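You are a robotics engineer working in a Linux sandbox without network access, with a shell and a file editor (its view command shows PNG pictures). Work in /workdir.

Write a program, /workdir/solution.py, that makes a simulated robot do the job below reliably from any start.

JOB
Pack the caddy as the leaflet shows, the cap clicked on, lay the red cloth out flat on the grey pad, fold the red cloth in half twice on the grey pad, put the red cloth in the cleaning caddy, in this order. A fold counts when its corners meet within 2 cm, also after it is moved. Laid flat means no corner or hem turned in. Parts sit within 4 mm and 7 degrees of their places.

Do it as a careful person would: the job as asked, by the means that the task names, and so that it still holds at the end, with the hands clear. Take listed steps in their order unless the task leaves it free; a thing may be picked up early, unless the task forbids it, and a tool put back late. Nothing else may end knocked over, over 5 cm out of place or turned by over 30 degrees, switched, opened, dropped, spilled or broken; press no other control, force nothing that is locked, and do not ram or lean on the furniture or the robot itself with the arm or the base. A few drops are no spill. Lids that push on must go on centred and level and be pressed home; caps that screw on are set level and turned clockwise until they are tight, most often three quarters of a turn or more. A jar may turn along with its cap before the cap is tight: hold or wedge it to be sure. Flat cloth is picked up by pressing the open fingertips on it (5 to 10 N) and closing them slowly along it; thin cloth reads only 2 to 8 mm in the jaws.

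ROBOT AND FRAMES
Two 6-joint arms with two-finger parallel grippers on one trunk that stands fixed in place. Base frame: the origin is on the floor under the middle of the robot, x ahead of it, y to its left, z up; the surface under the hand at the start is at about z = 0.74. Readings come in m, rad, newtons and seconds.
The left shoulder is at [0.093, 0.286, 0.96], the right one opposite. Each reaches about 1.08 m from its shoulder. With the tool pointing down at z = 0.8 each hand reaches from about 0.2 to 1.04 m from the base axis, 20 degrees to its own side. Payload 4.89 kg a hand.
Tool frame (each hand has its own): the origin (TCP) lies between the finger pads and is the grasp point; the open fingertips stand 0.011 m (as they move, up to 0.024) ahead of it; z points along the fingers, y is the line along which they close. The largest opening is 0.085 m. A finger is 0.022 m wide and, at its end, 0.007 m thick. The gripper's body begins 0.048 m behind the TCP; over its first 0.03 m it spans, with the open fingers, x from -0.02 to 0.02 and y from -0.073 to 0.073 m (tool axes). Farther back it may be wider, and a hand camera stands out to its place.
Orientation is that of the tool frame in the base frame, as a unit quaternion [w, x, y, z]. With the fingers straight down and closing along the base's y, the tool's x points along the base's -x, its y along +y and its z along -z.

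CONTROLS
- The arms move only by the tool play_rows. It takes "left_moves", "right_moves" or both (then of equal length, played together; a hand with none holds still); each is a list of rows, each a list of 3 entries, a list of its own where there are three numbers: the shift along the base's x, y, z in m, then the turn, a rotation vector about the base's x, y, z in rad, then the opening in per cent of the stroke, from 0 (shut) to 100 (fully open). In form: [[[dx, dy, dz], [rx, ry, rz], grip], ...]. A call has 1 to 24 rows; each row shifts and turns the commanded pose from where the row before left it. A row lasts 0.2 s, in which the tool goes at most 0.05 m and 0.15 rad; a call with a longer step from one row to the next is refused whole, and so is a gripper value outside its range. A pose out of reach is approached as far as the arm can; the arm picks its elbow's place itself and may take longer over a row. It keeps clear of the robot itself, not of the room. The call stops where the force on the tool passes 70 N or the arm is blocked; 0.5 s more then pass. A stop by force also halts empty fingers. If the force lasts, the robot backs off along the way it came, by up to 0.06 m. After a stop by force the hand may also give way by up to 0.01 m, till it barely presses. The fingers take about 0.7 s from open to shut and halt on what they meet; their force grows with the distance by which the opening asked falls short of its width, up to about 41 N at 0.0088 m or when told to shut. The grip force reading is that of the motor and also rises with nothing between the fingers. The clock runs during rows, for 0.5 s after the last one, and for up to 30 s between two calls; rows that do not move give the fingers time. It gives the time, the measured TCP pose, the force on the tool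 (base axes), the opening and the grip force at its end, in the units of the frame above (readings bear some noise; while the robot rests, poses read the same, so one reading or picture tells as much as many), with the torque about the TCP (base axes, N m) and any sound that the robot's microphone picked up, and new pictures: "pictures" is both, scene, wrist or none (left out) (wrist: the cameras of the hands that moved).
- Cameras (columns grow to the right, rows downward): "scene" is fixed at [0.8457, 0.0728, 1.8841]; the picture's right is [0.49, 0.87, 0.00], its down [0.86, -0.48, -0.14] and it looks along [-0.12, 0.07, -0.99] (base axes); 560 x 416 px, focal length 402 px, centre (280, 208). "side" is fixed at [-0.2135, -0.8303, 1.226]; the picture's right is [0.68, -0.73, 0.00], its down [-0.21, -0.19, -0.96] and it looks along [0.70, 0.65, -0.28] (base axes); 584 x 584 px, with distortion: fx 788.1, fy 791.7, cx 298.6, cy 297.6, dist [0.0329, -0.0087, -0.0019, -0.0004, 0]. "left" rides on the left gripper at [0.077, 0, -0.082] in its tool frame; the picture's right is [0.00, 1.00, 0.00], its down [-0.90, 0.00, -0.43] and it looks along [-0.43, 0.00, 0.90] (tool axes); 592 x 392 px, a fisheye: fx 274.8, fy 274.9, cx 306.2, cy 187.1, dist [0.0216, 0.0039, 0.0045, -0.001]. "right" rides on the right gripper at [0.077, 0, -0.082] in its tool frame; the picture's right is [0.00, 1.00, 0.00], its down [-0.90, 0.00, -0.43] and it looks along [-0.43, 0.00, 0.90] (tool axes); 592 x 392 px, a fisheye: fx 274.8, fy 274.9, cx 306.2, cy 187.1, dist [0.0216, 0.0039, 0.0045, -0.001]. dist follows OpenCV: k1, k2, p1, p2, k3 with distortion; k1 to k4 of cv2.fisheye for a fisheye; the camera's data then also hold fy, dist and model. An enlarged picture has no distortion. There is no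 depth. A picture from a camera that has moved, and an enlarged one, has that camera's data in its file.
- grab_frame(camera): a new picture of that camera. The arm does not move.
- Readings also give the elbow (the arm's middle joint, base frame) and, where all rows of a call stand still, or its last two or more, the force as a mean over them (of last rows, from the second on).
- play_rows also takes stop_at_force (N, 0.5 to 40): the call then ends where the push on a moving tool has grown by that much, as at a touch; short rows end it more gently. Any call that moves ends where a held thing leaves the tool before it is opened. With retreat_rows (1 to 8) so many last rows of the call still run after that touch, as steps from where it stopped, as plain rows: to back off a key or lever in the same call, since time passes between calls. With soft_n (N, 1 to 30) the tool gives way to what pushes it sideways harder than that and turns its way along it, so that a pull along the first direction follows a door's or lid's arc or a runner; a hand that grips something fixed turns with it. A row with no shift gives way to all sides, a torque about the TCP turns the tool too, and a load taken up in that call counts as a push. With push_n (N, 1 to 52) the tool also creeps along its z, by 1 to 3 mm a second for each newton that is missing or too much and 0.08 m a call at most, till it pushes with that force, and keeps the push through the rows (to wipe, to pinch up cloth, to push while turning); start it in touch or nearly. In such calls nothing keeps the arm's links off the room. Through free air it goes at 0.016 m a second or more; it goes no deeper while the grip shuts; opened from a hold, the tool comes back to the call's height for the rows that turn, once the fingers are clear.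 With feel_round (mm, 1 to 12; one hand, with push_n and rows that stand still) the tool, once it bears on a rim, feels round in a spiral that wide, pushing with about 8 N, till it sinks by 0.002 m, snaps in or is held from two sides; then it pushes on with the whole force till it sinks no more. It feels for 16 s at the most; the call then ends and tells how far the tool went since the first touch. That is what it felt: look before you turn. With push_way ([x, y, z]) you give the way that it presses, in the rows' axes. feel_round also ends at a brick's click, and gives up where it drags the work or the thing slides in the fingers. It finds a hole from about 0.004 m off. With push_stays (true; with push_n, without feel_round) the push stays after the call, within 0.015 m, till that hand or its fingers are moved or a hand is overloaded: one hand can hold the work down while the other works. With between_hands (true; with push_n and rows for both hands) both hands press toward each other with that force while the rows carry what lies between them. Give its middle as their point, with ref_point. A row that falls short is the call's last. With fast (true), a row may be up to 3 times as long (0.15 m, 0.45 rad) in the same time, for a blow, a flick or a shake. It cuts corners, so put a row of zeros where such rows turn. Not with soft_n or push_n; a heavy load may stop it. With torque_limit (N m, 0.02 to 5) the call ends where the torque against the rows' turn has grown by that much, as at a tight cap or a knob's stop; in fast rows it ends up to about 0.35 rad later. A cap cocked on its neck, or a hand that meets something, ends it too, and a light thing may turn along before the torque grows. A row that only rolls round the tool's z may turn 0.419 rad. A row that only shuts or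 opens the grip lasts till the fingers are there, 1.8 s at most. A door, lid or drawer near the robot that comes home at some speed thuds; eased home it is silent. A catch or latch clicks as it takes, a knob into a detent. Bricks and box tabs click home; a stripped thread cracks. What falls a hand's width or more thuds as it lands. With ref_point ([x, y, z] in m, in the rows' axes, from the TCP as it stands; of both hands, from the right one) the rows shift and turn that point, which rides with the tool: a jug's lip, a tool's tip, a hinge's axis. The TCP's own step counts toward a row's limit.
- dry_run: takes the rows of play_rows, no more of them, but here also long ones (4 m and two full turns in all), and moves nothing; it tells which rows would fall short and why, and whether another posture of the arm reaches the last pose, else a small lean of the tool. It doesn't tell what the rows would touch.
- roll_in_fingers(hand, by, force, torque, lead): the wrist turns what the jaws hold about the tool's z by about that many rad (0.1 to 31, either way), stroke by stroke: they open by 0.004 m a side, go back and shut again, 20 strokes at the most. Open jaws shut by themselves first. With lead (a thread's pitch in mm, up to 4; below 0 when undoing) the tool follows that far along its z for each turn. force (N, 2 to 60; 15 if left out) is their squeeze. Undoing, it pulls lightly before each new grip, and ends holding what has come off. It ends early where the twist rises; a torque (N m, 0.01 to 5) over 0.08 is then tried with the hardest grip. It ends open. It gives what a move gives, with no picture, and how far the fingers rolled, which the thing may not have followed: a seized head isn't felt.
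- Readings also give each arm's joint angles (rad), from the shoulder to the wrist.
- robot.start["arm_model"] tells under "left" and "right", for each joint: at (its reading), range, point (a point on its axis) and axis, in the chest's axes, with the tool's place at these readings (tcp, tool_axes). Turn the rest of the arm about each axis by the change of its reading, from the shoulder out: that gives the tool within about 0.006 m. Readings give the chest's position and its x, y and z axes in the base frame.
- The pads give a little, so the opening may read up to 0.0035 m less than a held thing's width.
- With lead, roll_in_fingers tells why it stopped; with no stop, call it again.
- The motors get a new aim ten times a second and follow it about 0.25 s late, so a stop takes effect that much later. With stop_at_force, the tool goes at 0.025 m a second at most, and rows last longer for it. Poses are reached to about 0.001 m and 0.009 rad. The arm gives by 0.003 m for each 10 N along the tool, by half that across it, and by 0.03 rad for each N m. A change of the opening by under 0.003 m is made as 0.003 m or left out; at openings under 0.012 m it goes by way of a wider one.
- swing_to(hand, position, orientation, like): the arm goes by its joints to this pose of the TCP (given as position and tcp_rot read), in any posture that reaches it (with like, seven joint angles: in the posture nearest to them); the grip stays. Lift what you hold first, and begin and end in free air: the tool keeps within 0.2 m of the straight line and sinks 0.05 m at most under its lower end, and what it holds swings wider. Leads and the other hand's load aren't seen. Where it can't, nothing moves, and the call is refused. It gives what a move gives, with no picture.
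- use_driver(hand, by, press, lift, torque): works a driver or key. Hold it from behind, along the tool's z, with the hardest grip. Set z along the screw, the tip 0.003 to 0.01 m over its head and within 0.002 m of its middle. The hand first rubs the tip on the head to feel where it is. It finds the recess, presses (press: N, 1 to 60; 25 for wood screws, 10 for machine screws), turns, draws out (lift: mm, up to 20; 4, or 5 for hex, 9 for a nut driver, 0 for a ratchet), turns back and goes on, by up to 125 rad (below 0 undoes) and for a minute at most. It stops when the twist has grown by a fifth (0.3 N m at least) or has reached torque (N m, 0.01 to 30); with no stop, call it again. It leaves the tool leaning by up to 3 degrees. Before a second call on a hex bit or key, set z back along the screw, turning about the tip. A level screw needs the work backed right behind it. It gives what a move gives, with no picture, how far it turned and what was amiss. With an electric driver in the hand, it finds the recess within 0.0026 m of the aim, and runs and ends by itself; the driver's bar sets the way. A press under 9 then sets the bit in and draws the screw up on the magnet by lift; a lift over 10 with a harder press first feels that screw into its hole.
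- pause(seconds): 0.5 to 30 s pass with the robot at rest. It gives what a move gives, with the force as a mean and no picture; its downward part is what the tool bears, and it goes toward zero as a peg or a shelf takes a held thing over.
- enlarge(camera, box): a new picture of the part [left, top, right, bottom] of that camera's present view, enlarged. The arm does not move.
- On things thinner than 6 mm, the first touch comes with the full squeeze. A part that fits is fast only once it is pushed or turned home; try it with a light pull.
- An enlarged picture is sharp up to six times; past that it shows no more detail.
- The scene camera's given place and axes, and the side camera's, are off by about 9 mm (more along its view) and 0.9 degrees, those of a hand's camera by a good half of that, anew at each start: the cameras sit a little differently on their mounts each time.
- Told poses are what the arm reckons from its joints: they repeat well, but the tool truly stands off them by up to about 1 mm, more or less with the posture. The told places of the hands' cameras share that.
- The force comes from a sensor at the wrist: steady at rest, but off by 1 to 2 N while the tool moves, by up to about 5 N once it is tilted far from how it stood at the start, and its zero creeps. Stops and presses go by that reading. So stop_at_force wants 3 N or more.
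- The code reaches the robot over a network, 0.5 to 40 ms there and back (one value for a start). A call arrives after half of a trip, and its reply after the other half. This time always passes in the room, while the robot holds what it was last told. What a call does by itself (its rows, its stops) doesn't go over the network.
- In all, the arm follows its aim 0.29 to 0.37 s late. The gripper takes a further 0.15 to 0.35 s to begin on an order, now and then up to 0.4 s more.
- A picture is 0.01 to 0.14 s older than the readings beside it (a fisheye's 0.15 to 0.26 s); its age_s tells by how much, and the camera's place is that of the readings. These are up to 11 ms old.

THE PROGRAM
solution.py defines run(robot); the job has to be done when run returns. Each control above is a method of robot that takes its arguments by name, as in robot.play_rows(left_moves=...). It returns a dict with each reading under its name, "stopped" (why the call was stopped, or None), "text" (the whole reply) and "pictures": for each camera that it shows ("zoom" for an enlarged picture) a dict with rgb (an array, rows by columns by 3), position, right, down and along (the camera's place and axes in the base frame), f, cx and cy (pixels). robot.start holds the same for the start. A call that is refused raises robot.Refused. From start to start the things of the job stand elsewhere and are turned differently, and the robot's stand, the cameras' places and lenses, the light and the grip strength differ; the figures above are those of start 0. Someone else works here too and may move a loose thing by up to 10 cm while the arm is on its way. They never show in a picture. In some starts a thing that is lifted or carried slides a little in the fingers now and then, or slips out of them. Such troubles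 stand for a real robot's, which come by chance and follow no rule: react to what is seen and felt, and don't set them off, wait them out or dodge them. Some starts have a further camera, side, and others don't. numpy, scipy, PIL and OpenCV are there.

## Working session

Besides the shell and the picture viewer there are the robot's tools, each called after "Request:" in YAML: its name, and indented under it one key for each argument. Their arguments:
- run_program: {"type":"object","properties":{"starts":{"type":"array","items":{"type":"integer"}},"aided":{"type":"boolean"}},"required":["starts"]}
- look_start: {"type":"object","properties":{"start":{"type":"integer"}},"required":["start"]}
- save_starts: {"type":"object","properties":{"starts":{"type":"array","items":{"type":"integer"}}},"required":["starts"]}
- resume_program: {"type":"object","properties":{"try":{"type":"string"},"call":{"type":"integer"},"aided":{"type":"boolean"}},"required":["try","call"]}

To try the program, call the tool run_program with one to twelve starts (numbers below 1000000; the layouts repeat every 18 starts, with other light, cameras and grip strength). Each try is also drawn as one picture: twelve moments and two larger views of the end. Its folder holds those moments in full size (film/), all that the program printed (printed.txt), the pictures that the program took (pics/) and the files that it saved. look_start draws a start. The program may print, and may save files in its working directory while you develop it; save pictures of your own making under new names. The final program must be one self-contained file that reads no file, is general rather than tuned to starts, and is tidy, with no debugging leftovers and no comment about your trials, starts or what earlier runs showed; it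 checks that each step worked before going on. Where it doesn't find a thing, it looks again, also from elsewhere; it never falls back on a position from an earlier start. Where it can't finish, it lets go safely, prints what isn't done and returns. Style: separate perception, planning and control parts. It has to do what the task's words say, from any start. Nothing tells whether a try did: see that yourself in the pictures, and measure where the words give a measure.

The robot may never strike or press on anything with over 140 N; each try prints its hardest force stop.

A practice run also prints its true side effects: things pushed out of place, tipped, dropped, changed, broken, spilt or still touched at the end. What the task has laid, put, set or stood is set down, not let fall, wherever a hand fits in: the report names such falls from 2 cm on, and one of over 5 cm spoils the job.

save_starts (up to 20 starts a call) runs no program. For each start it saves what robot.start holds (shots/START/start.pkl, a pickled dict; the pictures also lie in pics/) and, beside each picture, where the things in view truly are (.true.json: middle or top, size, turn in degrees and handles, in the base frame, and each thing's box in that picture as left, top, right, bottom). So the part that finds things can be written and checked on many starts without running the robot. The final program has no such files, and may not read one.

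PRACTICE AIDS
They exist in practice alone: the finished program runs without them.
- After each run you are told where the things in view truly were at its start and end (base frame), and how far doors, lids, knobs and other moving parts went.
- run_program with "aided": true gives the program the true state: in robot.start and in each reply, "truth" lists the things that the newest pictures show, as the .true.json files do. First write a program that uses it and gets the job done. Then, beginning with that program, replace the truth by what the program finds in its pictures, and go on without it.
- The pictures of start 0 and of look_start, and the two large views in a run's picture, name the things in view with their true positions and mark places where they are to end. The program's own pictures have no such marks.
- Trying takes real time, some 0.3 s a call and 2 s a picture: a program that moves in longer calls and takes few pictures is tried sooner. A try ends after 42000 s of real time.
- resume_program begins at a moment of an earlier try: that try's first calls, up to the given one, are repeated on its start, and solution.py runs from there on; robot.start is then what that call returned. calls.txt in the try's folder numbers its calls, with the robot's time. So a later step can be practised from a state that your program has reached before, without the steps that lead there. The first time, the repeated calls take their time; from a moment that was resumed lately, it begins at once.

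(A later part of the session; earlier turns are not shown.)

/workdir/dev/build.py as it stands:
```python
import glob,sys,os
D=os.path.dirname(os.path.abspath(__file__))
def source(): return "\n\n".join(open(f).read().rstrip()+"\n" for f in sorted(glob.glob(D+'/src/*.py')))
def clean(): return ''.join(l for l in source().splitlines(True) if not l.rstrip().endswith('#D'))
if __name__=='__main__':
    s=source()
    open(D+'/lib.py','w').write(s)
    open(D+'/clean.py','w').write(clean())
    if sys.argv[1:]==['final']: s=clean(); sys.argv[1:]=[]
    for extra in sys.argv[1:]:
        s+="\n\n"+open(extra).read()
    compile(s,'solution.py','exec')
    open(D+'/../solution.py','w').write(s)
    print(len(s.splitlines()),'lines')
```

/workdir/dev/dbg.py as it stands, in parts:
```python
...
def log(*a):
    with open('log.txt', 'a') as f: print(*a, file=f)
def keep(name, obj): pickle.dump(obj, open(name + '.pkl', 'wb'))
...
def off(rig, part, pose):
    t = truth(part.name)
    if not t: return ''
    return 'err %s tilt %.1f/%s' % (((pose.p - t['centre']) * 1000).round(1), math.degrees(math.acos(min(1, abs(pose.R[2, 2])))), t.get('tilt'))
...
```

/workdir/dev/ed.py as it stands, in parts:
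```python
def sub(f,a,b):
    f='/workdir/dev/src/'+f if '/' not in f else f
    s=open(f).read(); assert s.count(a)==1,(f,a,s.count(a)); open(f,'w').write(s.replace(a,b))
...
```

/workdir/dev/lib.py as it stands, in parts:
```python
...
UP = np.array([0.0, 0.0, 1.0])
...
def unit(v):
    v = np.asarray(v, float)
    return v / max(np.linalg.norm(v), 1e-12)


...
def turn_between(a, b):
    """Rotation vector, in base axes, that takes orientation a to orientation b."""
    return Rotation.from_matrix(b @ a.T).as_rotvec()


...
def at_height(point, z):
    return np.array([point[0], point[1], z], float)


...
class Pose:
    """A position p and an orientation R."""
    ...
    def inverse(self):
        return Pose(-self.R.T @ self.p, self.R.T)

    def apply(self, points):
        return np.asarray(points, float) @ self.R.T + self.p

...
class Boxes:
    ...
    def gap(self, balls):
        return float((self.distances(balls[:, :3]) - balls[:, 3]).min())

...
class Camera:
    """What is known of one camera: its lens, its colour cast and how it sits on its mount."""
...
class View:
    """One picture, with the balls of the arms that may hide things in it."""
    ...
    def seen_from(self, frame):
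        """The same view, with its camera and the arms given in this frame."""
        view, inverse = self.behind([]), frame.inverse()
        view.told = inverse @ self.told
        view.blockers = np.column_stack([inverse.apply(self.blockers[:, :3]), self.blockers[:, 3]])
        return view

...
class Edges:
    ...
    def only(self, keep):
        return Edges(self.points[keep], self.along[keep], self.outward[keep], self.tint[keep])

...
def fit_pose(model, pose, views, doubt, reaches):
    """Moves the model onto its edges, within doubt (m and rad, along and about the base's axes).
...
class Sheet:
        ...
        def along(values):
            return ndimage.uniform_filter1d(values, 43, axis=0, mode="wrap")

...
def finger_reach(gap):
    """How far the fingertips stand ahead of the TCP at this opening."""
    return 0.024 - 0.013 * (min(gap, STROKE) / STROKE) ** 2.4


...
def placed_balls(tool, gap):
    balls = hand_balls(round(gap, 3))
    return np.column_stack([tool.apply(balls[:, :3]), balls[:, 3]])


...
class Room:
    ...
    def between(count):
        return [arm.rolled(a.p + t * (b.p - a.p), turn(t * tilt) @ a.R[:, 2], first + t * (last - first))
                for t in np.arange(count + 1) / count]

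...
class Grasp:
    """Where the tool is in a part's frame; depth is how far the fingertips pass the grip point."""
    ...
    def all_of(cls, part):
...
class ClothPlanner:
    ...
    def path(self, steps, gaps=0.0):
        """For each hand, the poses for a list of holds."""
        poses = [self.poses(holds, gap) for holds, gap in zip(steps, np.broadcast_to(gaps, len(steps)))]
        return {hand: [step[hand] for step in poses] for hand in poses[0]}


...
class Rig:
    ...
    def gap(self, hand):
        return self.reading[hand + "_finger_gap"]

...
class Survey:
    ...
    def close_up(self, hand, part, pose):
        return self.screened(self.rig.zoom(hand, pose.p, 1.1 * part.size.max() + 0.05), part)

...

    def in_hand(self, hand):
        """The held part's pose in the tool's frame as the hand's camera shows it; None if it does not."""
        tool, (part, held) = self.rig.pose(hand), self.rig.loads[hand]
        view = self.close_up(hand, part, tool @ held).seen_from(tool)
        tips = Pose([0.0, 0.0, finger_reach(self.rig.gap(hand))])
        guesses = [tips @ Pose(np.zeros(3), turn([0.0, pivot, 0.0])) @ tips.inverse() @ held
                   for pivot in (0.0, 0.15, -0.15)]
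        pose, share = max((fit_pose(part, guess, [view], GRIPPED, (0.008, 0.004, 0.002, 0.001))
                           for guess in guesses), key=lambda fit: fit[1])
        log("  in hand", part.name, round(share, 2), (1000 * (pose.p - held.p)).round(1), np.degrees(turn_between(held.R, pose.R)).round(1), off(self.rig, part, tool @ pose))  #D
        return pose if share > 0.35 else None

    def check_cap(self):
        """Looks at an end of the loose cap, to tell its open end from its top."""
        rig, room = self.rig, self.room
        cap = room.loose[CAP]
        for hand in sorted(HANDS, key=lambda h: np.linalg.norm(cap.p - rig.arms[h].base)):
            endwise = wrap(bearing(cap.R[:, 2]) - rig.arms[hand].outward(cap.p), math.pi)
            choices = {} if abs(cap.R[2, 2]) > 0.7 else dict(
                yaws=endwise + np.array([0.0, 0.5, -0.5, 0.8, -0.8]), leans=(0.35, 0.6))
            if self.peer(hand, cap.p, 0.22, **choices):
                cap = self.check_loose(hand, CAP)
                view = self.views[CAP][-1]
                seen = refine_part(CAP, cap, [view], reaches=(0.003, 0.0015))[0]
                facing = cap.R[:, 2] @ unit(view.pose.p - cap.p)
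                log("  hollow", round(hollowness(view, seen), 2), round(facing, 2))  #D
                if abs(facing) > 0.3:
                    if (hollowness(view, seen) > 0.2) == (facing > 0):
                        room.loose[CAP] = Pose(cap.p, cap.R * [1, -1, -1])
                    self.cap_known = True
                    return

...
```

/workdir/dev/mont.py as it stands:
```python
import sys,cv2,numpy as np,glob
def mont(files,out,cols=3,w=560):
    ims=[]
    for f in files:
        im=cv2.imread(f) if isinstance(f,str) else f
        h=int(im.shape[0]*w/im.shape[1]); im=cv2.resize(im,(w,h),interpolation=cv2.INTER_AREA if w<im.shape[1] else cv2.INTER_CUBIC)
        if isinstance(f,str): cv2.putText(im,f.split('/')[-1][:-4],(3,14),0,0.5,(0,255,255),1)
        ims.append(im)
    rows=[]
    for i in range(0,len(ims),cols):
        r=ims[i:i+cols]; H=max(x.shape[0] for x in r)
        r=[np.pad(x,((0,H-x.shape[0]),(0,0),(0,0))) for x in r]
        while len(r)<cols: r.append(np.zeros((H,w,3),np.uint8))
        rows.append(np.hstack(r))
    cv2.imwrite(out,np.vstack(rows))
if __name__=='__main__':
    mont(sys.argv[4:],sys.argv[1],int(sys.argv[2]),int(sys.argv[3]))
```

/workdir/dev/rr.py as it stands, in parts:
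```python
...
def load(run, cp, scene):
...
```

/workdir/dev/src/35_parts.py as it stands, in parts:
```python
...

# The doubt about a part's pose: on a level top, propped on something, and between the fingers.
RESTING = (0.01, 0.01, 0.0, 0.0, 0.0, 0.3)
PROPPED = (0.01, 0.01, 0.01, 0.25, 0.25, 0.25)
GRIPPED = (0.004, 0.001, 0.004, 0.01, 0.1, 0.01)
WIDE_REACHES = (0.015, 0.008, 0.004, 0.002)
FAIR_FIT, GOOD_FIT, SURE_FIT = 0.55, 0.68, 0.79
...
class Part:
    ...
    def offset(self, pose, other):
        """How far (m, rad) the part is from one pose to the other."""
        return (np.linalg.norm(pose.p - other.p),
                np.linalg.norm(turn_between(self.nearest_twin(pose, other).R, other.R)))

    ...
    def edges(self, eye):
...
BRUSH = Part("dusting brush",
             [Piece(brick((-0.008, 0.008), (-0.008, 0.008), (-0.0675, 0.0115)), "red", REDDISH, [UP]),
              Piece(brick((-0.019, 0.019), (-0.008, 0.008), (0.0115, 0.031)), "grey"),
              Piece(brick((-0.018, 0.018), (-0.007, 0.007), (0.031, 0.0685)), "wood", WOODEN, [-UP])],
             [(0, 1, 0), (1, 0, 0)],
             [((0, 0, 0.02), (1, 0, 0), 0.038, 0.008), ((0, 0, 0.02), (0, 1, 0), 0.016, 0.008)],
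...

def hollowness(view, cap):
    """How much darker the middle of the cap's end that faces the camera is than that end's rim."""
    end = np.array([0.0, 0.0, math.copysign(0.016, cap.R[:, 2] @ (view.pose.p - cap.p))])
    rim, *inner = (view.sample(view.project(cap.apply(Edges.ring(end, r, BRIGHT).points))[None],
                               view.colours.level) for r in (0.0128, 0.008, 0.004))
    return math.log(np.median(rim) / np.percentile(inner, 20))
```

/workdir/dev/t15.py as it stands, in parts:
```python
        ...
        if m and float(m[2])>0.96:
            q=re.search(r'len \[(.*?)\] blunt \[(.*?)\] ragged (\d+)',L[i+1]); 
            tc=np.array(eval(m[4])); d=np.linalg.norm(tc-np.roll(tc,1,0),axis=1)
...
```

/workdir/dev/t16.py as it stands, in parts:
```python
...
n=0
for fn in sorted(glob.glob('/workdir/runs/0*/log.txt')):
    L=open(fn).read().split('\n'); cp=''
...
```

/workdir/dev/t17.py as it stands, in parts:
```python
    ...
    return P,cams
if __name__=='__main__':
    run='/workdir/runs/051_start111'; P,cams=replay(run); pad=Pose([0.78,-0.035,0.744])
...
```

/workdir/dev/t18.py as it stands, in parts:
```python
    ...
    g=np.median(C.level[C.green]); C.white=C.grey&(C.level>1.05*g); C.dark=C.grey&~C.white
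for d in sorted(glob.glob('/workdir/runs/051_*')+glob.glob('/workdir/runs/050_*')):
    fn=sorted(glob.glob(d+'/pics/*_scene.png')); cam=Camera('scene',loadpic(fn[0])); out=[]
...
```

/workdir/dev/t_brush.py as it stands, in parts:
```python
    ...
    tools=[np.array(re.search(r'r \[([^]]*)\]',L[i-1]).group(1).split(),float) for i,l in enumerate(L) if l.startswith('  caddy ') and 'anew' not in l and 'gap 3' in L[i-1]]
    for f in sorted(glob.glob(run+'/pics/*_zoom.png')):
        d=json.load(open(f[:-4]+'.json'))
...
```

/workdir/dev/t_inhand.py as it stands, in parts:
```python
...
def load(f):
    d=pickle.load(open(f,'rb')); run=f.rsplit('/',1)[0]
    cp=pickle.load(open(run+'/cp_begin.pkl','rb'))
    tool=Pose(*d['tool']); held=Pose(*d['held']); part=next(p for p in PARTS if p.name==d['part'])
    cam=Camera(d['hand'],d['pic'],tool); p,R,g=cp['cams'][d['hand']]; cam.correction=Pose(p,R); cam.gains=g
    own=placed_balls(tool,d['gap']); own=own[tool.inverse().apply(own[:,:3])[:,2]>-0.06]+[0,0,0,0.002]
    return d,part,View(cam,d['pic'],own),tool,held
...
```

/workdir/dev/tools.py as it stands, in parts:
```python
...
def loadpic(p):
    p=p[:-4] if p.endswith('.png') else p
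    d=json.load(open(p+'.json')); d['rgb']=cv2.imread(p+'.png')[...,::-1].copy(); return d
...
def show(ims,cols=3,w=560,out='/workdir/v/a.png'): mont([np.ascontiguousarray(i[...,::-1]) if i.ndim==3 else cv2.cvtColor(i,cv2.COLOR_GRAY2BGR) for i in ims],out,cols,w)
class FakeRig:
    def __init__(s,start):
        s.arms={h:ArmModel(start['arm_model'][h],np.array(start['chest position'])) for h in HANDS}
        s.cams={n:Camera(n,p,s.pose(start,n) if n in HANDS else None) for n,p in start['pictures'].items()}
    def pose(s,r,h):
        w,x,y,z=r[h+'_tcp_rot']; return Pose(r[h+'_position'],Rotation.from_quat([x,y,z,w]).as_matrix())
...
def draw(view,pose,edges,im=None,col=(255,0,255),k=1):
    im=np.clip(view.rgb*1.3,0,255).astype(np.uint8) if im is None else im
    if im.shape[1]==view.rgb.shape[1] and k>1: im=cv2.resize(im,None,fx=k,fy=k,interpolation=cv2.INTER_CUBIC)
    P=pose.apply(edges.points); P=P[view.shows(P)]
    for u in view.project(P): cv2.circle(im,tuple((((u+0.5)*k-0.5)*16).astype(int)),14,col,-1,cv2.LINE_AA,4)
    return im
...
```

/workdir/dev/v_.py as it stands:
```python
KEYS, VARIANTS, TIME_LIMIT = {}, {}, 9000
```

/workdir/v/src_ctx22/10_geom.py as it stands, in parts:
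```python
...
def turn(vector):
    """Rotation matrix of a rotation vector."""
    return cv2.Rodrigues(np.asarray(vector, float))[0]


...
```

```bash
cd /workdir/dev; cat > t20.py <<'EOF'
from tools import *
import re,os
MOUNT=Pose([0.077,0,-0.082],np.array([[0,-.9,-.43],[1,0,0],[0,-.43,.9]])/[1,.9974,.9974])
def nums(s): return np.array([float(x) for x in re.findall(r'-?\d+\.?\d*',s)])
def sightings(run):
    L=open(run+'/log.txt').read().split('\n'); calls=[l.split() for l in open(run+'/calls.txt')]
    zt=[float(c[1]) for c in calls if c[-1]=='enlarge']; Z=sorted(glob.glob(run+'/pics/*_zoom.png'),key=lambda p:int(os.path.basename(p).split('_')[0]))
    if len(zt)!=len(Z) or not os.path.exists(run+'/cp_begin.pkl'): return []
    cp=pickle.load(open(run+'/cp_begin.pkl','rb')); out=[]; last=None; k=0
    for i,l in enumerate(L):
        if l.startswith('    t'): last=l; k=0
        elif l.startswith('  caddy') and 'fits' not in l and 'anew' not in l: k+=1
        elif 'in hand dusting' in l:
            t=float(last.split()[0][1:]); j=next(n for n,x in enumerate(zt) if x>t-0.01)+k
            m=re.search(r' ([lr]) \[(.*?)\] gap (\S+)',last); hand={'l':'left','r':'right'}[m.group(1)]; tcp=nums(m.group(2))
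            p=loadpic(Z[j]); d=np.array(p['position'])-tcp; y=unit(np.array(p['right'])-d*(d@p['right'])/(d@d))
            A=np.column_stack([unit(d),y,np.cross(unit(d),y)]); b=unit(MOUNT.p); B=np.column_stack([b,[0,1,0],np.cross(b,[0,1,0])])
            g=re.findall(r'\[(.*?)\]',l); tl=re.search(r'tilt (\S+)/(\S+)',l)
            low=next((x for x in L[i:i+8] if 'lowered' in x),'')
            out.append(dict(run=run[-12:],pic=Z[j],hand=hand,tool=Pose(tcp,A@B.T),gap=float(m.group(3))/1000,first='held dusting' in L[i-1],dp=nums(g[0]),dr=nums(g[1]),err=nums(g[2]) if len(g)>2 else None,tilt=tl and (float(tl.group(1)),tl.group(2)),cam=cp['cams'][hand],touch='True' in low,helderr=nums(re.search(r'\[(.*?)\]',L[i-1]).group(1)) if 'held dusting' in L[i-1] else None))
    return out
def view_of(s):
    p=loadpic(s['pic']); c=Camera(s['hand'],p,s['tool']); c.correction=Pose(*s['cam'][:2]); c.gains=s['cam'][2]
    own=placed_balls(s['tool'],s['gap']); own=own[s['tool'].inverse().apply(own[:,:3])[:,2]>-0.06]+[0,0,0,0.002]
    return View(c,p,own).seen_from(s['tool'])
def held_of(s):
    """first sighting: the brush lies flat, gripped at the ferrule, handle along the tool's side +x"""
    T=s['tool']; y=unit(at_height(T.R[:,1],0)); w=np.cross(y,UP); w*=np.sign(w@(T.R[:,0]+T.R[:,2]*0.0))
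    R=np.column_stack([y,np.cross(-w,y),-w]); level=0.744 if T.p[2]>0 else 0
    best=None
    for g in Grasp.all_of(BRUSH) if not hasattr(held_of,'G') else held_of.G:
        q=T@g.tool.inverse()
        if g.width>0.03 and abs(q.R[2,1])>0.995 and q.R[:,2]@T.R[:,0]<0:
            e=min(abs(q.p[2]-0.748),abs(q.p[2]-0.752))+ (0.0 if g.depth<0.004 else 0.002)
            if best is None or e<best[0]: best=(e,g)
    return best and best[1].tool.inverse()
held_of.G=Grasp.all_of(BRUSH)
if __name__=='__main__':
    S=[]
    for run in sorted(glob.glob('/workdir/runs/04[3-9]_*')+glob.glob('/workdir/runs/050_*')):
        if os.path.exists(run+'/log.txt'): S+=sightings(run)
    print(len(S))
    for s in S:
        if s['first']: held=held_of(s)
        s['held']=held
    pickle.dump(S,open('/tmp/S.pkl','wb')); print(sum(s['held'] is None for s in S))
    ims=[]
    for s in [x for x in S if x['run'].endswith(('57','90'))][:8]:
        v=view_of(s); im=draw(v,s['held'],BRUSH.edges(s['held'].inverse().apply(v.pose.p)),k=1)
        ims.append(im[0] if isinstance(im,tuple) else im)
    show(ims,4,420)
EOF
tail -3 tools.py; python3 t20.py
```

```text
    sc=R.view('scene',D['scene']); aim_camera(sc,Pad.spot(sc).p,p.p)
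    p,sh2=calibrate(p,[R.view('scene',D['scene_pad'])],1e-5)
    return D,R,p,sh+sh2,views,pad
87
0
```

View /workdir/v/a.png

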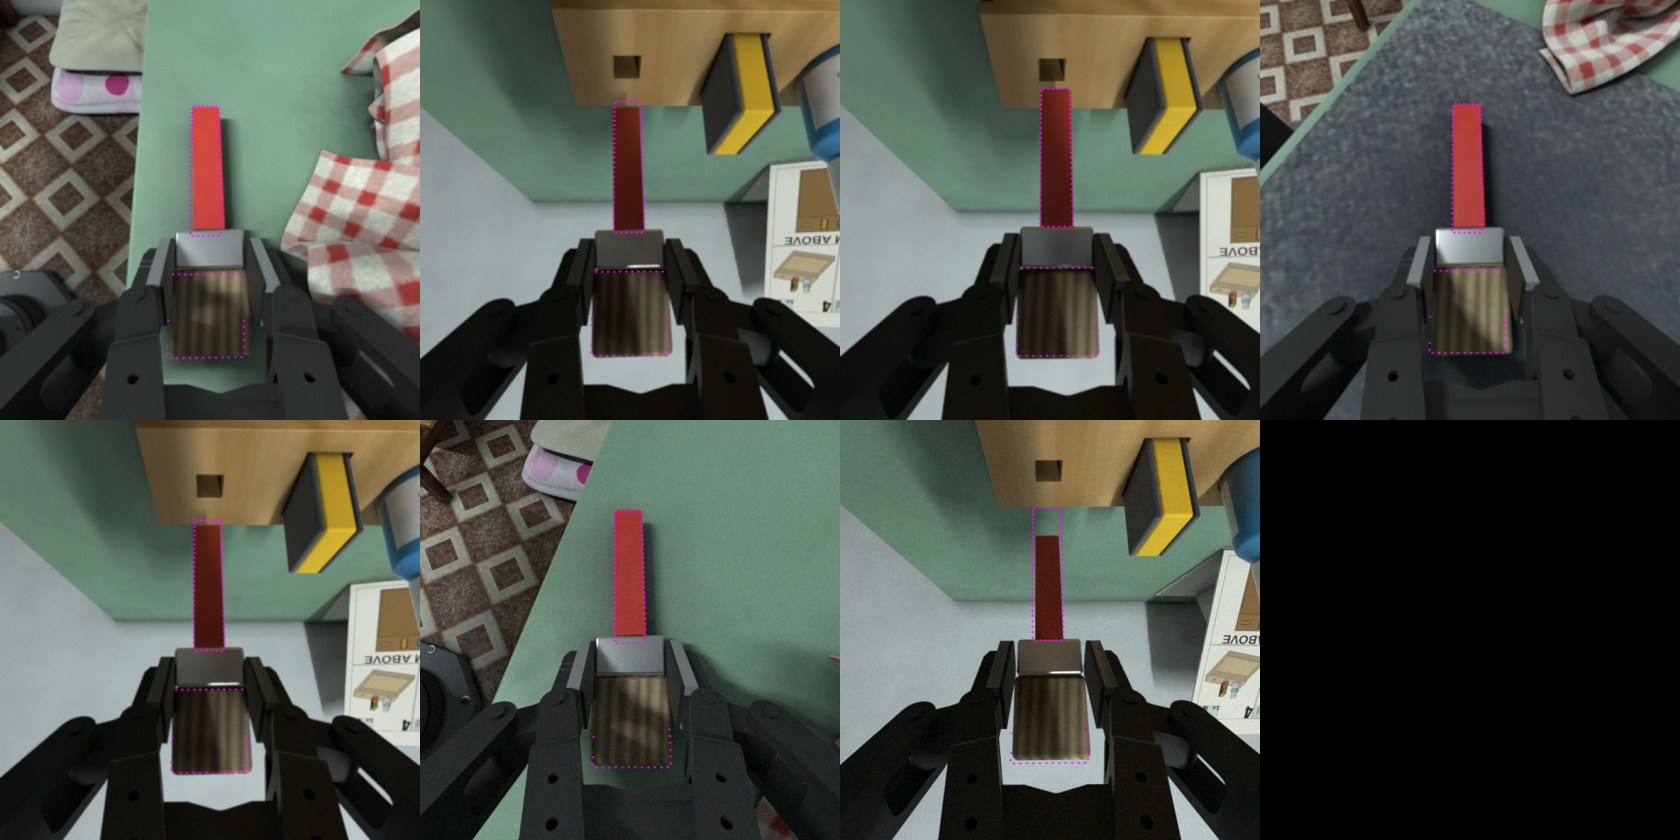

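```bash
cd /workdir/dev; sed -n '/^class Pose/,/^def /p' src/10_geom.py | head -50; cat > t21.py <<'EOF'
from t20 import *
S=pickle.load(open('/tmp/S.pkl','rb')); pairs=[(a,b) for a,b in zip(S,S[1:]) if a['first'] and not b['first'] and a['run']==b['run'] and b['err'] is not None]
TIP=np.array([0,0,-0.0675])
class Ends:
    def __init__(s,keep=None): s.keep=keep
    def edges(s,eye):
        e=BRUSH.edges(eye); k=np.abs(e.along[:,2])<0.5
        if s.keep: k&=s.keep(e.points[:,2])
        return e.only(k)
def pivots(held,gap,ps):
    tips=Pose([0,0,finger_reach(gap)]); return [tips@Pose(np.zeros(3),turn([0,p,0]))@tips.inverse()@held for p in ps]
def est(model,held,v,gap,ps,doubt,reaches=(0.008,0.004,0.002,0.001)):
    return max((fit_pose(model,g,[v],doubt,reaches) for g in pivots(held,gap,ps)),key=lambda f:f[1])
def views(a,b):
    va=view_of(a); vb=view_of(b)
    vb.told=va.told
    return va,vb
def truth_tip(a,b):
    held=a['held']; R1,R2=a['tool'].R,b['tool'].R
    p=held.p+(b['dp']-R2.T@b['err'])/1000; R=turn([0,-math.radians(float(b['tilt'][1])),0])@held.R
    return Pose(p,R).apply(TIP)
METHODS={}
def full(a,b,va,vb):
    h=a['held']; p1=est(BRUSH,h,va,a['gap'],(0,.15,-.15),GRIPPED)[0]; p2=est(BRUSH,h,vb,a['gap'],(0,.15,-.15),GRIPPED)[0]; return p2@p1.inverse()@h
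def ends(doubt,keep=None,ps=(0,)):
    def f(a,b,va,vb):
        h=a['held']; p1=est(Ends(keep),h,va,a['gap'],(0,),doubt)[0]; p2=est(Ends(keep),p1,vb,a['gap'],ps,doubt,(0.012,0.008,0.004,0.002,0.001))[0]; return p2@p1.inverse()@h
    return f
METHODS=dict(none=lambda a,b,va,vb:a['held'],full=full,ends=ends((0.004,0,0.004,0,0.1,0)),ends3=ends((0.004,0,0.004,0,0.1,0),lambda z:np.abs(z-0.031)>0.003),endsL=ends((0.01,0,0.01,0,0.2,0)),ends3L=ends((0.01,0,0.01,0,0.2,0),lambda z:np.abs(z-0.031)>0.003))
if __name__=='__main__':
    E=[]
    for a,b in pairs:
        va,vb=views(a,b); out=unit(at_height(b['tool'].R[:,2],0)); t=truth_tip(a,b)
        e=[1000*out@b['tool'].R@(m(a,b,va,vb).apply(TIP)-t) for m in METHODS.values()]; E.append(e)
        print(a['run'],np.round(e,1),b['tilt'][1],'TOUCH'*b['touch'])
    print(list(METHODS)); print(np.mean(E,0).round(1),np.std(E,0).round(1),np.abs(E).max(0).round(1))
EOF
python3 t21.py
```

```text
class Pose:
    """A position p and an orientation R."""

    def __init__(self, p, R=None):
        self.p = np.array(p, float)
        self.R = np.eye(3) if R is None else np.array(R, float)

    def __matmul__(self, other):
        return Pose(self.p + self.R @ other.p, self.R @ other.R)

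    def inverse(self):
        return Pose(-self.R.T @ self.p, self.R.T)

    def apply(self, points):
        return np.asarray(points, float) @ self.R.T + self.p

    def shifted(self, shift):
        return Pose(self.p + shift, self.R)

    def raised(self, height):
        return self.shifted(UP * height)

    def nudged(self, change):
        """Shifted by change[:3] and turned by change[3:], both in the parent's axes."""
        return Pose(self.p + change[:3], turn(change[3:6]) @ self.R)

    def toward(self, other, part):
        return Pose(self.p + part * (other.p - self.p),
                    turn(part * turn_between(self.R, other.R)) @ self.R)


class Box:
    """An obstacle; a round one is a cylinder about its own z."""

    def __init__(self, pose, size, is_round=False):
        self.pose, self.half, self.round = pose, np.array(size, float) / 2, is_round


class Boxes:
    """Several boxes, stacked so that many points are tested at once."""

    def __init__(self, boxes):
        self.p = np.reshape([b.pose.p for b in boxes], (-1, 3))
        self.R = np.reshape([b.pose.R for b in boxes], (-1, 3, 3))
        self.half = np.reshape([b.half for b in boxes], (-1, 3))
        self.round = np.array([b.round for b in boxes], bool)

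    def local(self, points):
        return (np.reshape(points, (1, -1, 3)) - self.p[:, None]) @ self.R

/048_start54 [-8.  -1.  -0.9 -0.2 -0.9 -0.1] 4 
/048_start55 [-0.1 -1.3  0.  -0.7 -0.1 -0.7] 0 
/048_start56 [0.7 0.4 0.5 1.1 0.4 1. ] 0 
/048_start57 [-1.  -0.9 -0.7 -0.1 -0.8 -0.1] 1 TOUCH
/048_start57 [-0.7 -1.3 -0.  -0.5 -0.1 -0.6] 1 
/048_start58 [ 0.5  1.3  0.3 -0.2  0.2  0.9] 0 
/048_start59 [ 0.2 -1.4 -1.4 -0.7  0.1 -0.7] 0 
/048_start61 [-0.7 -0.9 -1.  -1.3 -0.9 -1.4] 0 TOUCH
/048_start62 [-0.9 -0.6 -0.9 -1.5 -1.  -1.5] 1 
/048_start64 [-0.7 -0.3 -0.9 -1.5 -0.9 -1.6] 1 
/048_start66 [-0.2 -0.3 -0.2 -0.9 -0.3 -1. ] 1 
/048_start68 [-1.1  5.4 -1.  -1.5 -1.  -1.5] 1 
/049_start73 [0.9 1.3 0.9 1.4 0.9 1.4] 0 
/049_start74 [-0.9 -0.9 -1.1 -1.7 -1.1 -1.8] 1 
/049_start76 [-4.5 -1.  -1.  -0.5 -1.1 -0.5] 2 
/049_start78 [ 0.6  0.3  0.4 -0.3  0.3 -0.4] 0 TOUCH
/049_start80 [-0.9 -2.9 -0.9 -1.9 -1.  -2. ] 1 
/049_start81 [-1.1 -2.3 -1.3 -2.  -1.3 -2. ] 1 
/049_start82 [-1.6 -0.9 -1.7 -1.1 -1.8 -1.1] 1 TOUCH
/049_start82 [ 0.1  1.  -0.6 -0.5  0.1 -0.5] 0 TOUCH
/049_start83 [-0.1 -0.3 -0.2 -0.9 -0.3 -0.9] 0 
/049_start85 [-5.5  5.8 -1.7 -0.9 -1.7 -0.9] 3 TOUCH
/049_start85 [-0.8 -2.5 -0.6 -1.6 -0.7 -1.6] 1 
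/049_start87 [-0.7 -2.4 -0.9 -1.5 -0.9 -1.6] 1 
/049_start88 [-1.7  4.  -2.  -2.7 -2.  -2.7] 1 
/049_start89 [-0.  -0.6  0.  -0.7 -0.  -0.8] 0 
050_start101 [0.5 0.9 0.4 1.  0.3 1. ] 0 
050_start102 [ 0.5  5.7 -1.2 -0.3 -1.3 -0.4] 0 
050_start104 [-0.2 -1.9 -0.2 -0.7 -0.2 -0.8] 0 
050_start105 [-0.2 -0.5 -0.5  0.2 -0.5  0.1] 0 
050_start107 [-0.6 -2.6 -1.1 -1.6 -1.1 -1.7] 1 
/050_start90 [-25.5  -2.2 -28.8 -28.7 -23.9 -26.6] 9 
/050_start91 [-1.8 -2.  -1.8 -1.5 -1.9 -1.5] 1 
/050_start93 [ 0.1 -1.6 -0.2 -0.8 -0.3 -0.9] 0 
/050_start94 [-0.3 -2.2 -0.3 -1.1 -0.4 -1.1] 0 
/050_start95 [-6.9 -0.8 -0.7  0.1 -0.7  0.1] 4 
/050_start97 [-0.1 -1.2 -1.3 -1.3 -1.4 -1.4] 0 
/050_start98 [-6.  -1.4 -0.9 -0.8 -1.3 -0.9] 3 
['none', 'full', 'ends', 'ends3', 'endsL', 'ends3L']
[-1.8 -0.3 -1.4 -1.5 -1.3 -1.5] [4.4 2.2 4.6 4.5 3.8 4.2] [25.5  5.8 28.8 28.7 23.9 26.6]
```

```bash
cd /workdir/dev; cat > t22.py <<'EOF'
from t21 import *
def m2(doubt,ps,reaches,pick):
    def one(h,v,gap):
        fits=[fit_pose(Ends(),g,[v],doubt,reaches) for g in pivots(h,gap,ps)]
        if pick: fits=[(p,fit_pose(BRUSH,p,[v],(0,0.001,0,0.01,0,0.01),(0.002,0.001))[1]+s) for p,s in fits]
        return max(fits,key=lambda f:f[1])
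    def f(a,b,va,vb):
        h=a['held']; p1,s1=one(h,va,a['gap']); p2,s2=one(h,vb,a['gap']); SH.append((round(s1,2),round(s2,2))); return p2@p1.inverse()@h
    return f
R=(0.008,0.004,0.002,0.001)
M=dict(a=m2((0.004,0,0.004,0,0.1,0),(0,.15,-.15),R,0),b=m2((0.01,0,0.01,0,0.2,0),(0,.15,-.15,-.3,.3),R,0),c=m2((0.01,0,0.01,0,0.2,0),(0,.15,-.15,-.3,.3),R,1),d=m2((0.01,0,0.01,0,0.2,0),(0,.15,-.15),(0.012,)+R,0))
E=[]
for a,b in pairs:
    SH=[]; va,vb=views(a,b); out=unit(at_height(b['tool'].R[:,2],0)); t=truth_tip(a,b)
    e=[1000*out@b['tool'].R@(m(a,b,va,vb).apply(TIP)-t) for m in M.values()]; E.append(e)
    print(a['run'],np.round(e,1),b['tilt'][1],'TOUCH'*b['touch'],[tuple(map(float,x)) for x in SH])
print(np.mean(E,0).round(1),np.std(E,0).round(1),np.abs(E).max(0).round(1))
EOF
python3 t22.py
```

```text
/048_start54 [-0.9 -0.9 -1.  -0.9] 4  [(0.75, 0.91), (0.75, 0.91), (1.53, 1.72), (0.75, 0.91)]
/048_start55 [-12.9 -12.2  -0.1  -0. ] 0  [(0.75, 0.92), (0.79, 0.92), (1.51, 1.81), (0.72, 0.89)]
/048_start56 [  0.3 -13.3   0.4   0.4] 0  [(0.75, 0.92), (0.78, 0.92), (1.61, 1.83), (0.72, 0.92)]
/048_start57 [ -0.9 -23.6  -0.7  -0.7] 1 TOUCH [(0.72, 0.86), (0.75, 0.92), (1.51, 1.69), (0.72, 0.83)]
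/048_start57 [ 0.  -0.1 -0.1 -0.1] 1  [(0.78, 0.92), (0.75, 0.92), (1.51, 1.8), (0.75, 0.92)]
/048_start58 [-25.2 -40.9   0.2   0.2] 0  [(0.75, 0.92), (0.78, 0.92), (1.56, 1.78), (0.75, 0.86)]
/048_start59 [ -1.6 -26.4   0.1   0.1] 0  [(0.78, 0.92), (0.78, 0.96), (1.65, 1.85), (0.75, 0.92)]
/048_start61 [ -1.1 -27.   -1.   -0.9] 0 TOUCH [(0.78, 0.81), (0.78, 0.92), (1.65, 1.77), (0.78, 0.89)]
/048_start62 [ -1.1 -32.3  -1.   -1. ] 1  [(0.81, 0.83), (0.78, 0.88), (1.65, 1.75), (0.81, 0.86)]
/048_start64 [ -0.9 -26.2  -0.9  -0.9] 1  [(0.81, 0.92), (0.81, 0.96), (1.64, 1.78), (0.78, 0.92)]
/048_start66 [ -0.3 -26.9  -0.3  -0.3] 1  [(0.78, 0.92), (0.75, 0.92), (1.59, 1.81), (0.78, 0.89)]
/048_start68 [-24.8 -40.5  -1.   -1. ] 1  [(0.75, 0.92), (0.75, 0.92), (1.43, 1.72), (0.72, 0.89)]
/049_start73 [  0.9 -39.    0.8   0.9] 0  [(0.75, 0.92), (0.78, 0.92), (1.57, 1.78), (0.75, 0.89)]
/049_start74 [-16.5 -43.4  -1.   -1.1] 1  [(0.81, 1.0), (0.81, 0.88), (1.58, 1.74), (0.76, 0.83)]
/049_start76 [ -1.1 -32.4  -1.1  -1.1] 2  [(0.78, 0.92), (0.78, 0.96), (1.67, 1.85), (0.78, 0.92)]
/049_start78 [  0.1 -27.5   0.3   0.3] 0 TOUCH [(0.78, 0.89), (0.78, 0.92), (1.62, 1.78), (0.78, 0.92)]
/049_start80 [-2.9 -2.9 -2.9 -2.9] 1  [(0.81, 0.94), (0.78, 0.94), (1.63, 1.9), (0.78, 0.94)]
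/049_start81 [-1.3 -1.4 -1.4 -1.3] 1  [(0.72, 0.81), (0.78, 0.89), (1.58, 1.77), (0.78, 0.89)]
/049_start82 [-1.9 -1.8 -1.8 -1.8] 1 TOUCH [(0.78, 0.94), (0.77, 0.92), (1.52, 1.83), (0.78, 0.94)]
/049_start82 [ 11.5 -28.7  -1.4   0. ] 0 TOUCH [(0.67, 0.75), (0.75, 0.83), (1.55, 1.65), (0.75, 0.89)]
/049_start83 [ -0.3 -27.4  -0.3  -0.3] 0  [(0.78, 0.86), (0.75, 0.96), (1.65, 1.76), (0.78, 0.86)]
/049_start85 [-1.8 -1.8 -1.8 -1.8] 3 TOUCH [(0.78, 0.86), (0.81, 0.83), (1.6, 1.76), (0.81, 0.86)]
/049_start85 [-2.4 -2.4 -2.4 -2.4] 1  [(0.78, 0.96), (0.78, 0.96), (1.64, 1.91), (0.78, 0.96)]
/049_start87 [-1.  -0.9 -0.9 -0.9] 1  [(0.78, 0.94), (0.78, 0.94), (1.59, 1.85), (0.81, 0.94)]
/049_start88 [-1.9 -2.  -2.  -2.1] 1  [(0.78, 0.92), (0.81, 0.92), (1.63, 1.8), (0.81, 0.92)]
/049_start89 [-12.8 -13.9   0.   -0. ] 0  [(0.77, 0.88), (0.76, 0.94), (1.58, 1.87), (0.75, 0.94)]
050_start101 [  0.3 -27.7   0.3   0.3] 0  [(0.78, 0.92), (0.81, 0.88), (1.61, 1.66), (0.78, 0.89)]
050_start102 [ -1.6 -18.9  -1.4  -1.3] 0  [(0.8, 0.95), (0.83, 0.93), (1.63, 1.84), (0.8, 0.9)]
050_start104 [ -0.3 -25.1  -0.2  -0.2] 0  [(0.75, 0.92), (0.78, 0.96), (1.58, 1.81), (0.78, 0.92)]
050_start105 [-0.6 -0.6 -0.5 -0.6] 0  [(0.81, 0.94), (0.81, 0.94), (1.64, 1.87), (0.81, 0.94)]
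050_start107 [-2.8 -2.6 -2.6 -2.6] 1  [(0.78, 1.0), (0.78, 1.0), (1.49, 1.94), (0.78, 1.0)]
/050_start90 [-13.8 -64.   -2.1 -50.5] 9  [(0.74, 0.78), (0.79, 0.88), (1.66, 1.58), (0.76, 0.88)]
/050_start91 [-1.9 24.  -1.9 -1.9] 1  [(0.75, 0.92), (0.75, 0.92), (1.58, 1.83), (0.78, 0.92)]
/050_start93 [-26.2 -42.2  -0.2  -0.2] 0  [(0.78, 0.96), (0.78, 0.96), (1.61, 1.74), (0.75, 0.86)]
/050_start94 [ -2.  -27.7  -0.4  -1.9] 0  [(0.78, 0.75), (0.78, 0.96), (1.58, 1.69), (0.81, 0.72)]
/050_start95 [-0.7 -0.7 -0.7 -0.7] 4  [(0.75, 0.85), (0.78, 0.91), (1.48, 1.72), (0.78, 0.94)]
/050_start97 [-1.2 -1.4 -1.3 -1.4] 0  [(0.96, 1.0), (0.96, 0.96), (1.87, 1.9), (0.96, 1.0)]
/050_start98 [-0.9 -1.3 -1.3 -1.3] 3  [(0.78, 0.92), (0.78, 0.92), (1.63, 1.81), (0.89, 0.92)]
[ -4.  -18.   -0.9  -2.2] [ 7.8 17.6  0.9  8. ] [26.2 64.   2.9 50.5]
```

```bash
cd /workdir/dev; cp -r src ../v/src_ctx23; python3 - <<'EOF'
from ed import *
between('72_survey.py','''    def in_hand(self, hand):''','''    def check_cap(self):''','''    def in_hand(self, hand):
        """The held part's pose in the tool's frame as the hand's camera shows it; None if it does not."""
        rig, (part, held) = self.rig, self.rig.loads[hand]
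        view = self.close_up(hand, part, rig.pose(hand) @ held)
        pose, score = spot_held(part, view.seen_from(rig.pose(hand)), held, finger_reach(rig.gap(hand)))
        log("  in hand", part.name, round(score, 2), (1000 * (pose.p - held.p)).round(1), np.degrees(turn_between(held.R, pose.R)).round(1), off(self.rig, part, rig.pose(hand) @ pose))  #D
        return pose if score > FAIR_FIT else None

''')
sub('35_parts.py','''# The doubt about a part's pose: on a level top, propped on something, and between the fingers.
''','''# The doubt about a part's pose: on a level top, propped on something, and along and across the fingers' pads.
''')
sub('35_parts.py','''GRIPPED = (0.004, 0.001, 0.004, 0.01, 0.1, 0.01)
''','''ALONG_PADS, ACROSS_PADS = (0.01, 0.0, 0.01, 0.0, 0.2, 0.0), (0.0, 0.001, 0.0, 0.01, 0.0, 0.01)
''')
sub('35_parts.py','''def hollowness(view, cap):''','''class CrossEdges:
    """The edges across a long part; they show far better than its sides how it has swung or slid."""

    def __init__(self, part):
        self.part = part

    def edges(self, eye):
        edges = self.part.edges(eye)
        return edges.only(np.abs(edges.along[:, 2]) < 0.5)


def spot_held(part, view, held, reach):
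    """The pose of a long part that may have swung about the fingertips, in the tool's frame, and its score."""
    tips, fits = Pose([0.0, 0.0, reach]), []
    for pivot in (0.0, 0.15, -0.15, 0.3, -0.3):
        guess = tips @ Pose(np.zeros(3), turn([0.0, pivot, 0.0])) @ tips.inverse() @ held
        pose, ends = fit_pose(CrossEdges(part), guess, [view], ALONG_PADS, (0.008, 0.004, 0.002, 0.001))
        whole = fit_pose(part, pose, [view], ACROSS_PADS, (0.002, 0.001))[1]
        fits.append((pose, (ends + whole) / 2 - 0.2 * part.offset(pose, held)[1]))
    return max(fits, key=lambda fit: fit[1])


def hollowness(view, cap):''')
EOF
cat ed.py; python3 build.py dbg.py v_.py; sed -i 's/^def full(/GRIPPED=(0.004, 0.001, 0.004, 0.01, 0.1, 0.01)\ndef full(/' t21.py; cat > t22.py <<'EOF'
from t21 import *
import lib
E=[]
for a,b in pairs:
    va,vb=views(a,b); out=unit(at_height(b['tool'].R[:,2],0)); t=truth_tip(a,b); h=a['held']
    p1,s1=spot_held(BRUSH,va,h,finger_reach(a['gap'])); p2,s2=spot_held(BRUSH,vb,h,finger_reach(a['gap']))
    e=[1000*out@b['tool'].R@(q.apply(TIP)-t) for q in (p2@p1.inverse()@h,p2)]; E.append(e)
    print(a['run'],np.round(e,1),b['tilt'][1],'TOUCH'*b['touch'],round(s1,2),round(s2,2))
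print(np.mean(E,0).round(1),np.std(E,0).round(1),np.abs(E).max(0).round(1))
for a,b in zip(S,S[1:]):
    if not a['first'] and not b['first']:
        p,s=spot_held(BRUSH,view_of(b),b['held'],finger_reach(b['gap'])); print(b['run'],np.degrees(turn_between(b['held'].R,p.R)).round(1),b['tilt'],round(s,2))
EOF
python3 t22.py
```

```text
def sub(f,a,b):
    f='/workdir/dev/src/'+f if '/' not in f else f
    s=open(f).read(); assert s.count(a)==1,(f,a,s.count(a)); open(f,'w').write(s.replace(a,b))
def between(f,a,b,new):
    f='/workdir/dev/src/'+f if '/' not in f else f
    s=open(f).read(); i=s.index(a); j=s.index(b,i+1) if b else len(s); open(f,'w').write(s[:i]+new+s[j:])
3477 lines
/048_start54 [-1.   4.9] 4  0.74 0.83
/048_start55 [-0.1  5.8] 0  0.73 0.88
/048_start56 [0.4 8.7] 0  0.78 0.9
/048_start57 [-0.7  2.8] 1 TOUCH 0.73 0.82
/048_start57 [-0.1  2.9] 1  0.73 0.88
/048_start58 [0.2 6.1] 0  0.75 0.87
/048_start59 [0.1 6. ] 0  0.8 0.9
/048_start61 [-1.   4.2] 0 TOUCH 0.8 0.86
/048_start62 [-1.   8.9] 1  0.8 0.85
/048_start64 [-0.9  7.4] 1  0.8 0.87
/048_start66 [-0.3  4.4] 1  0.77 0.89
/048_start68 [-1.   4.6] 1  0.7 0.84
/049_start73 [0.8 4.7] 0  0.76 0.87
/049_start74 [-1.   2.4] 1  0.77 0.85
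/049_start76 [-1.1  7.6] 2  0.81 0.9
/049_start78 [0.3 6. ] 0 TOUCH 0.79 0.87
/049_start80 [-2.9  1.8] 1  0.79 0.94
/049_start81 [-1.4  3.5] 1  0.76 0.86
/049_start82 [-1.8  3.5] 1 TOUCH 0.73 0.89
/049_start82 [-1.4  3.7] 0 TOUCH 0.75 0.81
/049_start83 [-0.3  5.9] 0  0.8 0.86
/049_start85 [-1.8  3.8] 3 TOUCH 0.78 0.86
/049_start85 [-2.4  3.1] 1  0.8 0.94
/049_start87 [-0.9  8. ] 1  0.77 0.9
/049_start88 [-2.   3.6] 1  0.79 0.88
/049_start89 [0. 4.] 0  0.77 0.91
050_start101 [0.3 5.2] 0  0.78 0.81
050_start102 [-1.4  7.4] 0  0.79 0.91
050_start104 [-0.2  5.3] 0  0.77 0.89
050_start105 [-0.5  5.4] 0  0.8 0.92
050_start107 [-2.6  1.7] 1  0.72 0.96
/050_start90 [-2.1  1.5] 9  0.81 0.74
/050_start91 [-1.9  3.4] 1  0.77 0.89
/050_start93 [-0.2  5.1] 0  0.78 0.85
/050_start94 [-0.4  5.1] 0  0.77 0.82
/050_start95 [-0.7  6. ] 4  0.72 0.82
/050_start97 [-1.3  3.5] 0  0.92 0.94
/050_start98 [-1.3  7.5] 3  0.79 0.87
[-0.9  4.9] [0.9 1.9] [2.9 8.9]
/048_start57 [0.  3.7 0. ] (5.9, '9') 0.93
/048_start61 [0.  0.3 0. ] (1.0, '5') 0.95
/049_start78 [ 0.  -2.3  0. ] (8.6, '5') 0.9
/049_start82 [ 0.  -0.8  0. ] (4.3, '8') 0.9
/049_start82 [0.  0.3 0. ] (1.6, '5') 0.96
```

```bash
cd /workdir/dev; python3 build.py final; python3 undef.py clean.py; grep -n -E "#D|log\(|GRIPPED|open\(" ../solution.py | head; cp ../solution.py ../v/solution_056.py; awk 'length>125' ../solution.py | wc -l
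```

```text
3266 lines
unused local model in fit_pose
unused local c in lambda
unused local pose in misses
unused local corrections in misses
unused local pose in spot
unused local pose in boxes
unused local angles in lathe
unused local pose in boxes
unused local eye in first_hits
unused local rays in first_hits
unused local count in colour_blobs
unused local view in reconsider
unused local doubt in reconsider
unused local count in segment
unused local run in evenly
unused local x in hand_balls
unused local without in part_boxes
unused local margin in route
unused local point in first_transfer
unused local shift in shifted
unused local span in spanned
unused local t in course
unused local start in hem_grab
unused local end in hem_grab
unused local point in hem_grab
unused local out in hem_grab
unused local inside in tip_grab
unused local back in hanging
unused local height in hanging
unused local angle in leaning
unused local motion in sliding
unused local side in sliding
unused local yaw in sliding
unused local hold in scooping
unused local first in staged
unused local wide in staged
unused local last in staged
unused local narrow in staged
unused local motion in steered
unused local shifts in steered
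unused local i in steered
unused local t in wringing
unused local chest in __init__
unused local rows in grip
unused local view in check_seat
unused local rise in gather
unused local hold in gather
unused local depth in drag
unused local sunk in shove
unused globals []
unused attrs ['blue', 'red']
unknown attrs ['Refused', 'enlarge', 'equations', 'grab_frame', 'neighbors', 'pause', 'play_rows', 'simplices']
long lines 0
295:        logs = np.log(rgb + 2.0)
968:    return math.log(np.median(rim) / np.percentile(inner, 20))
0
```

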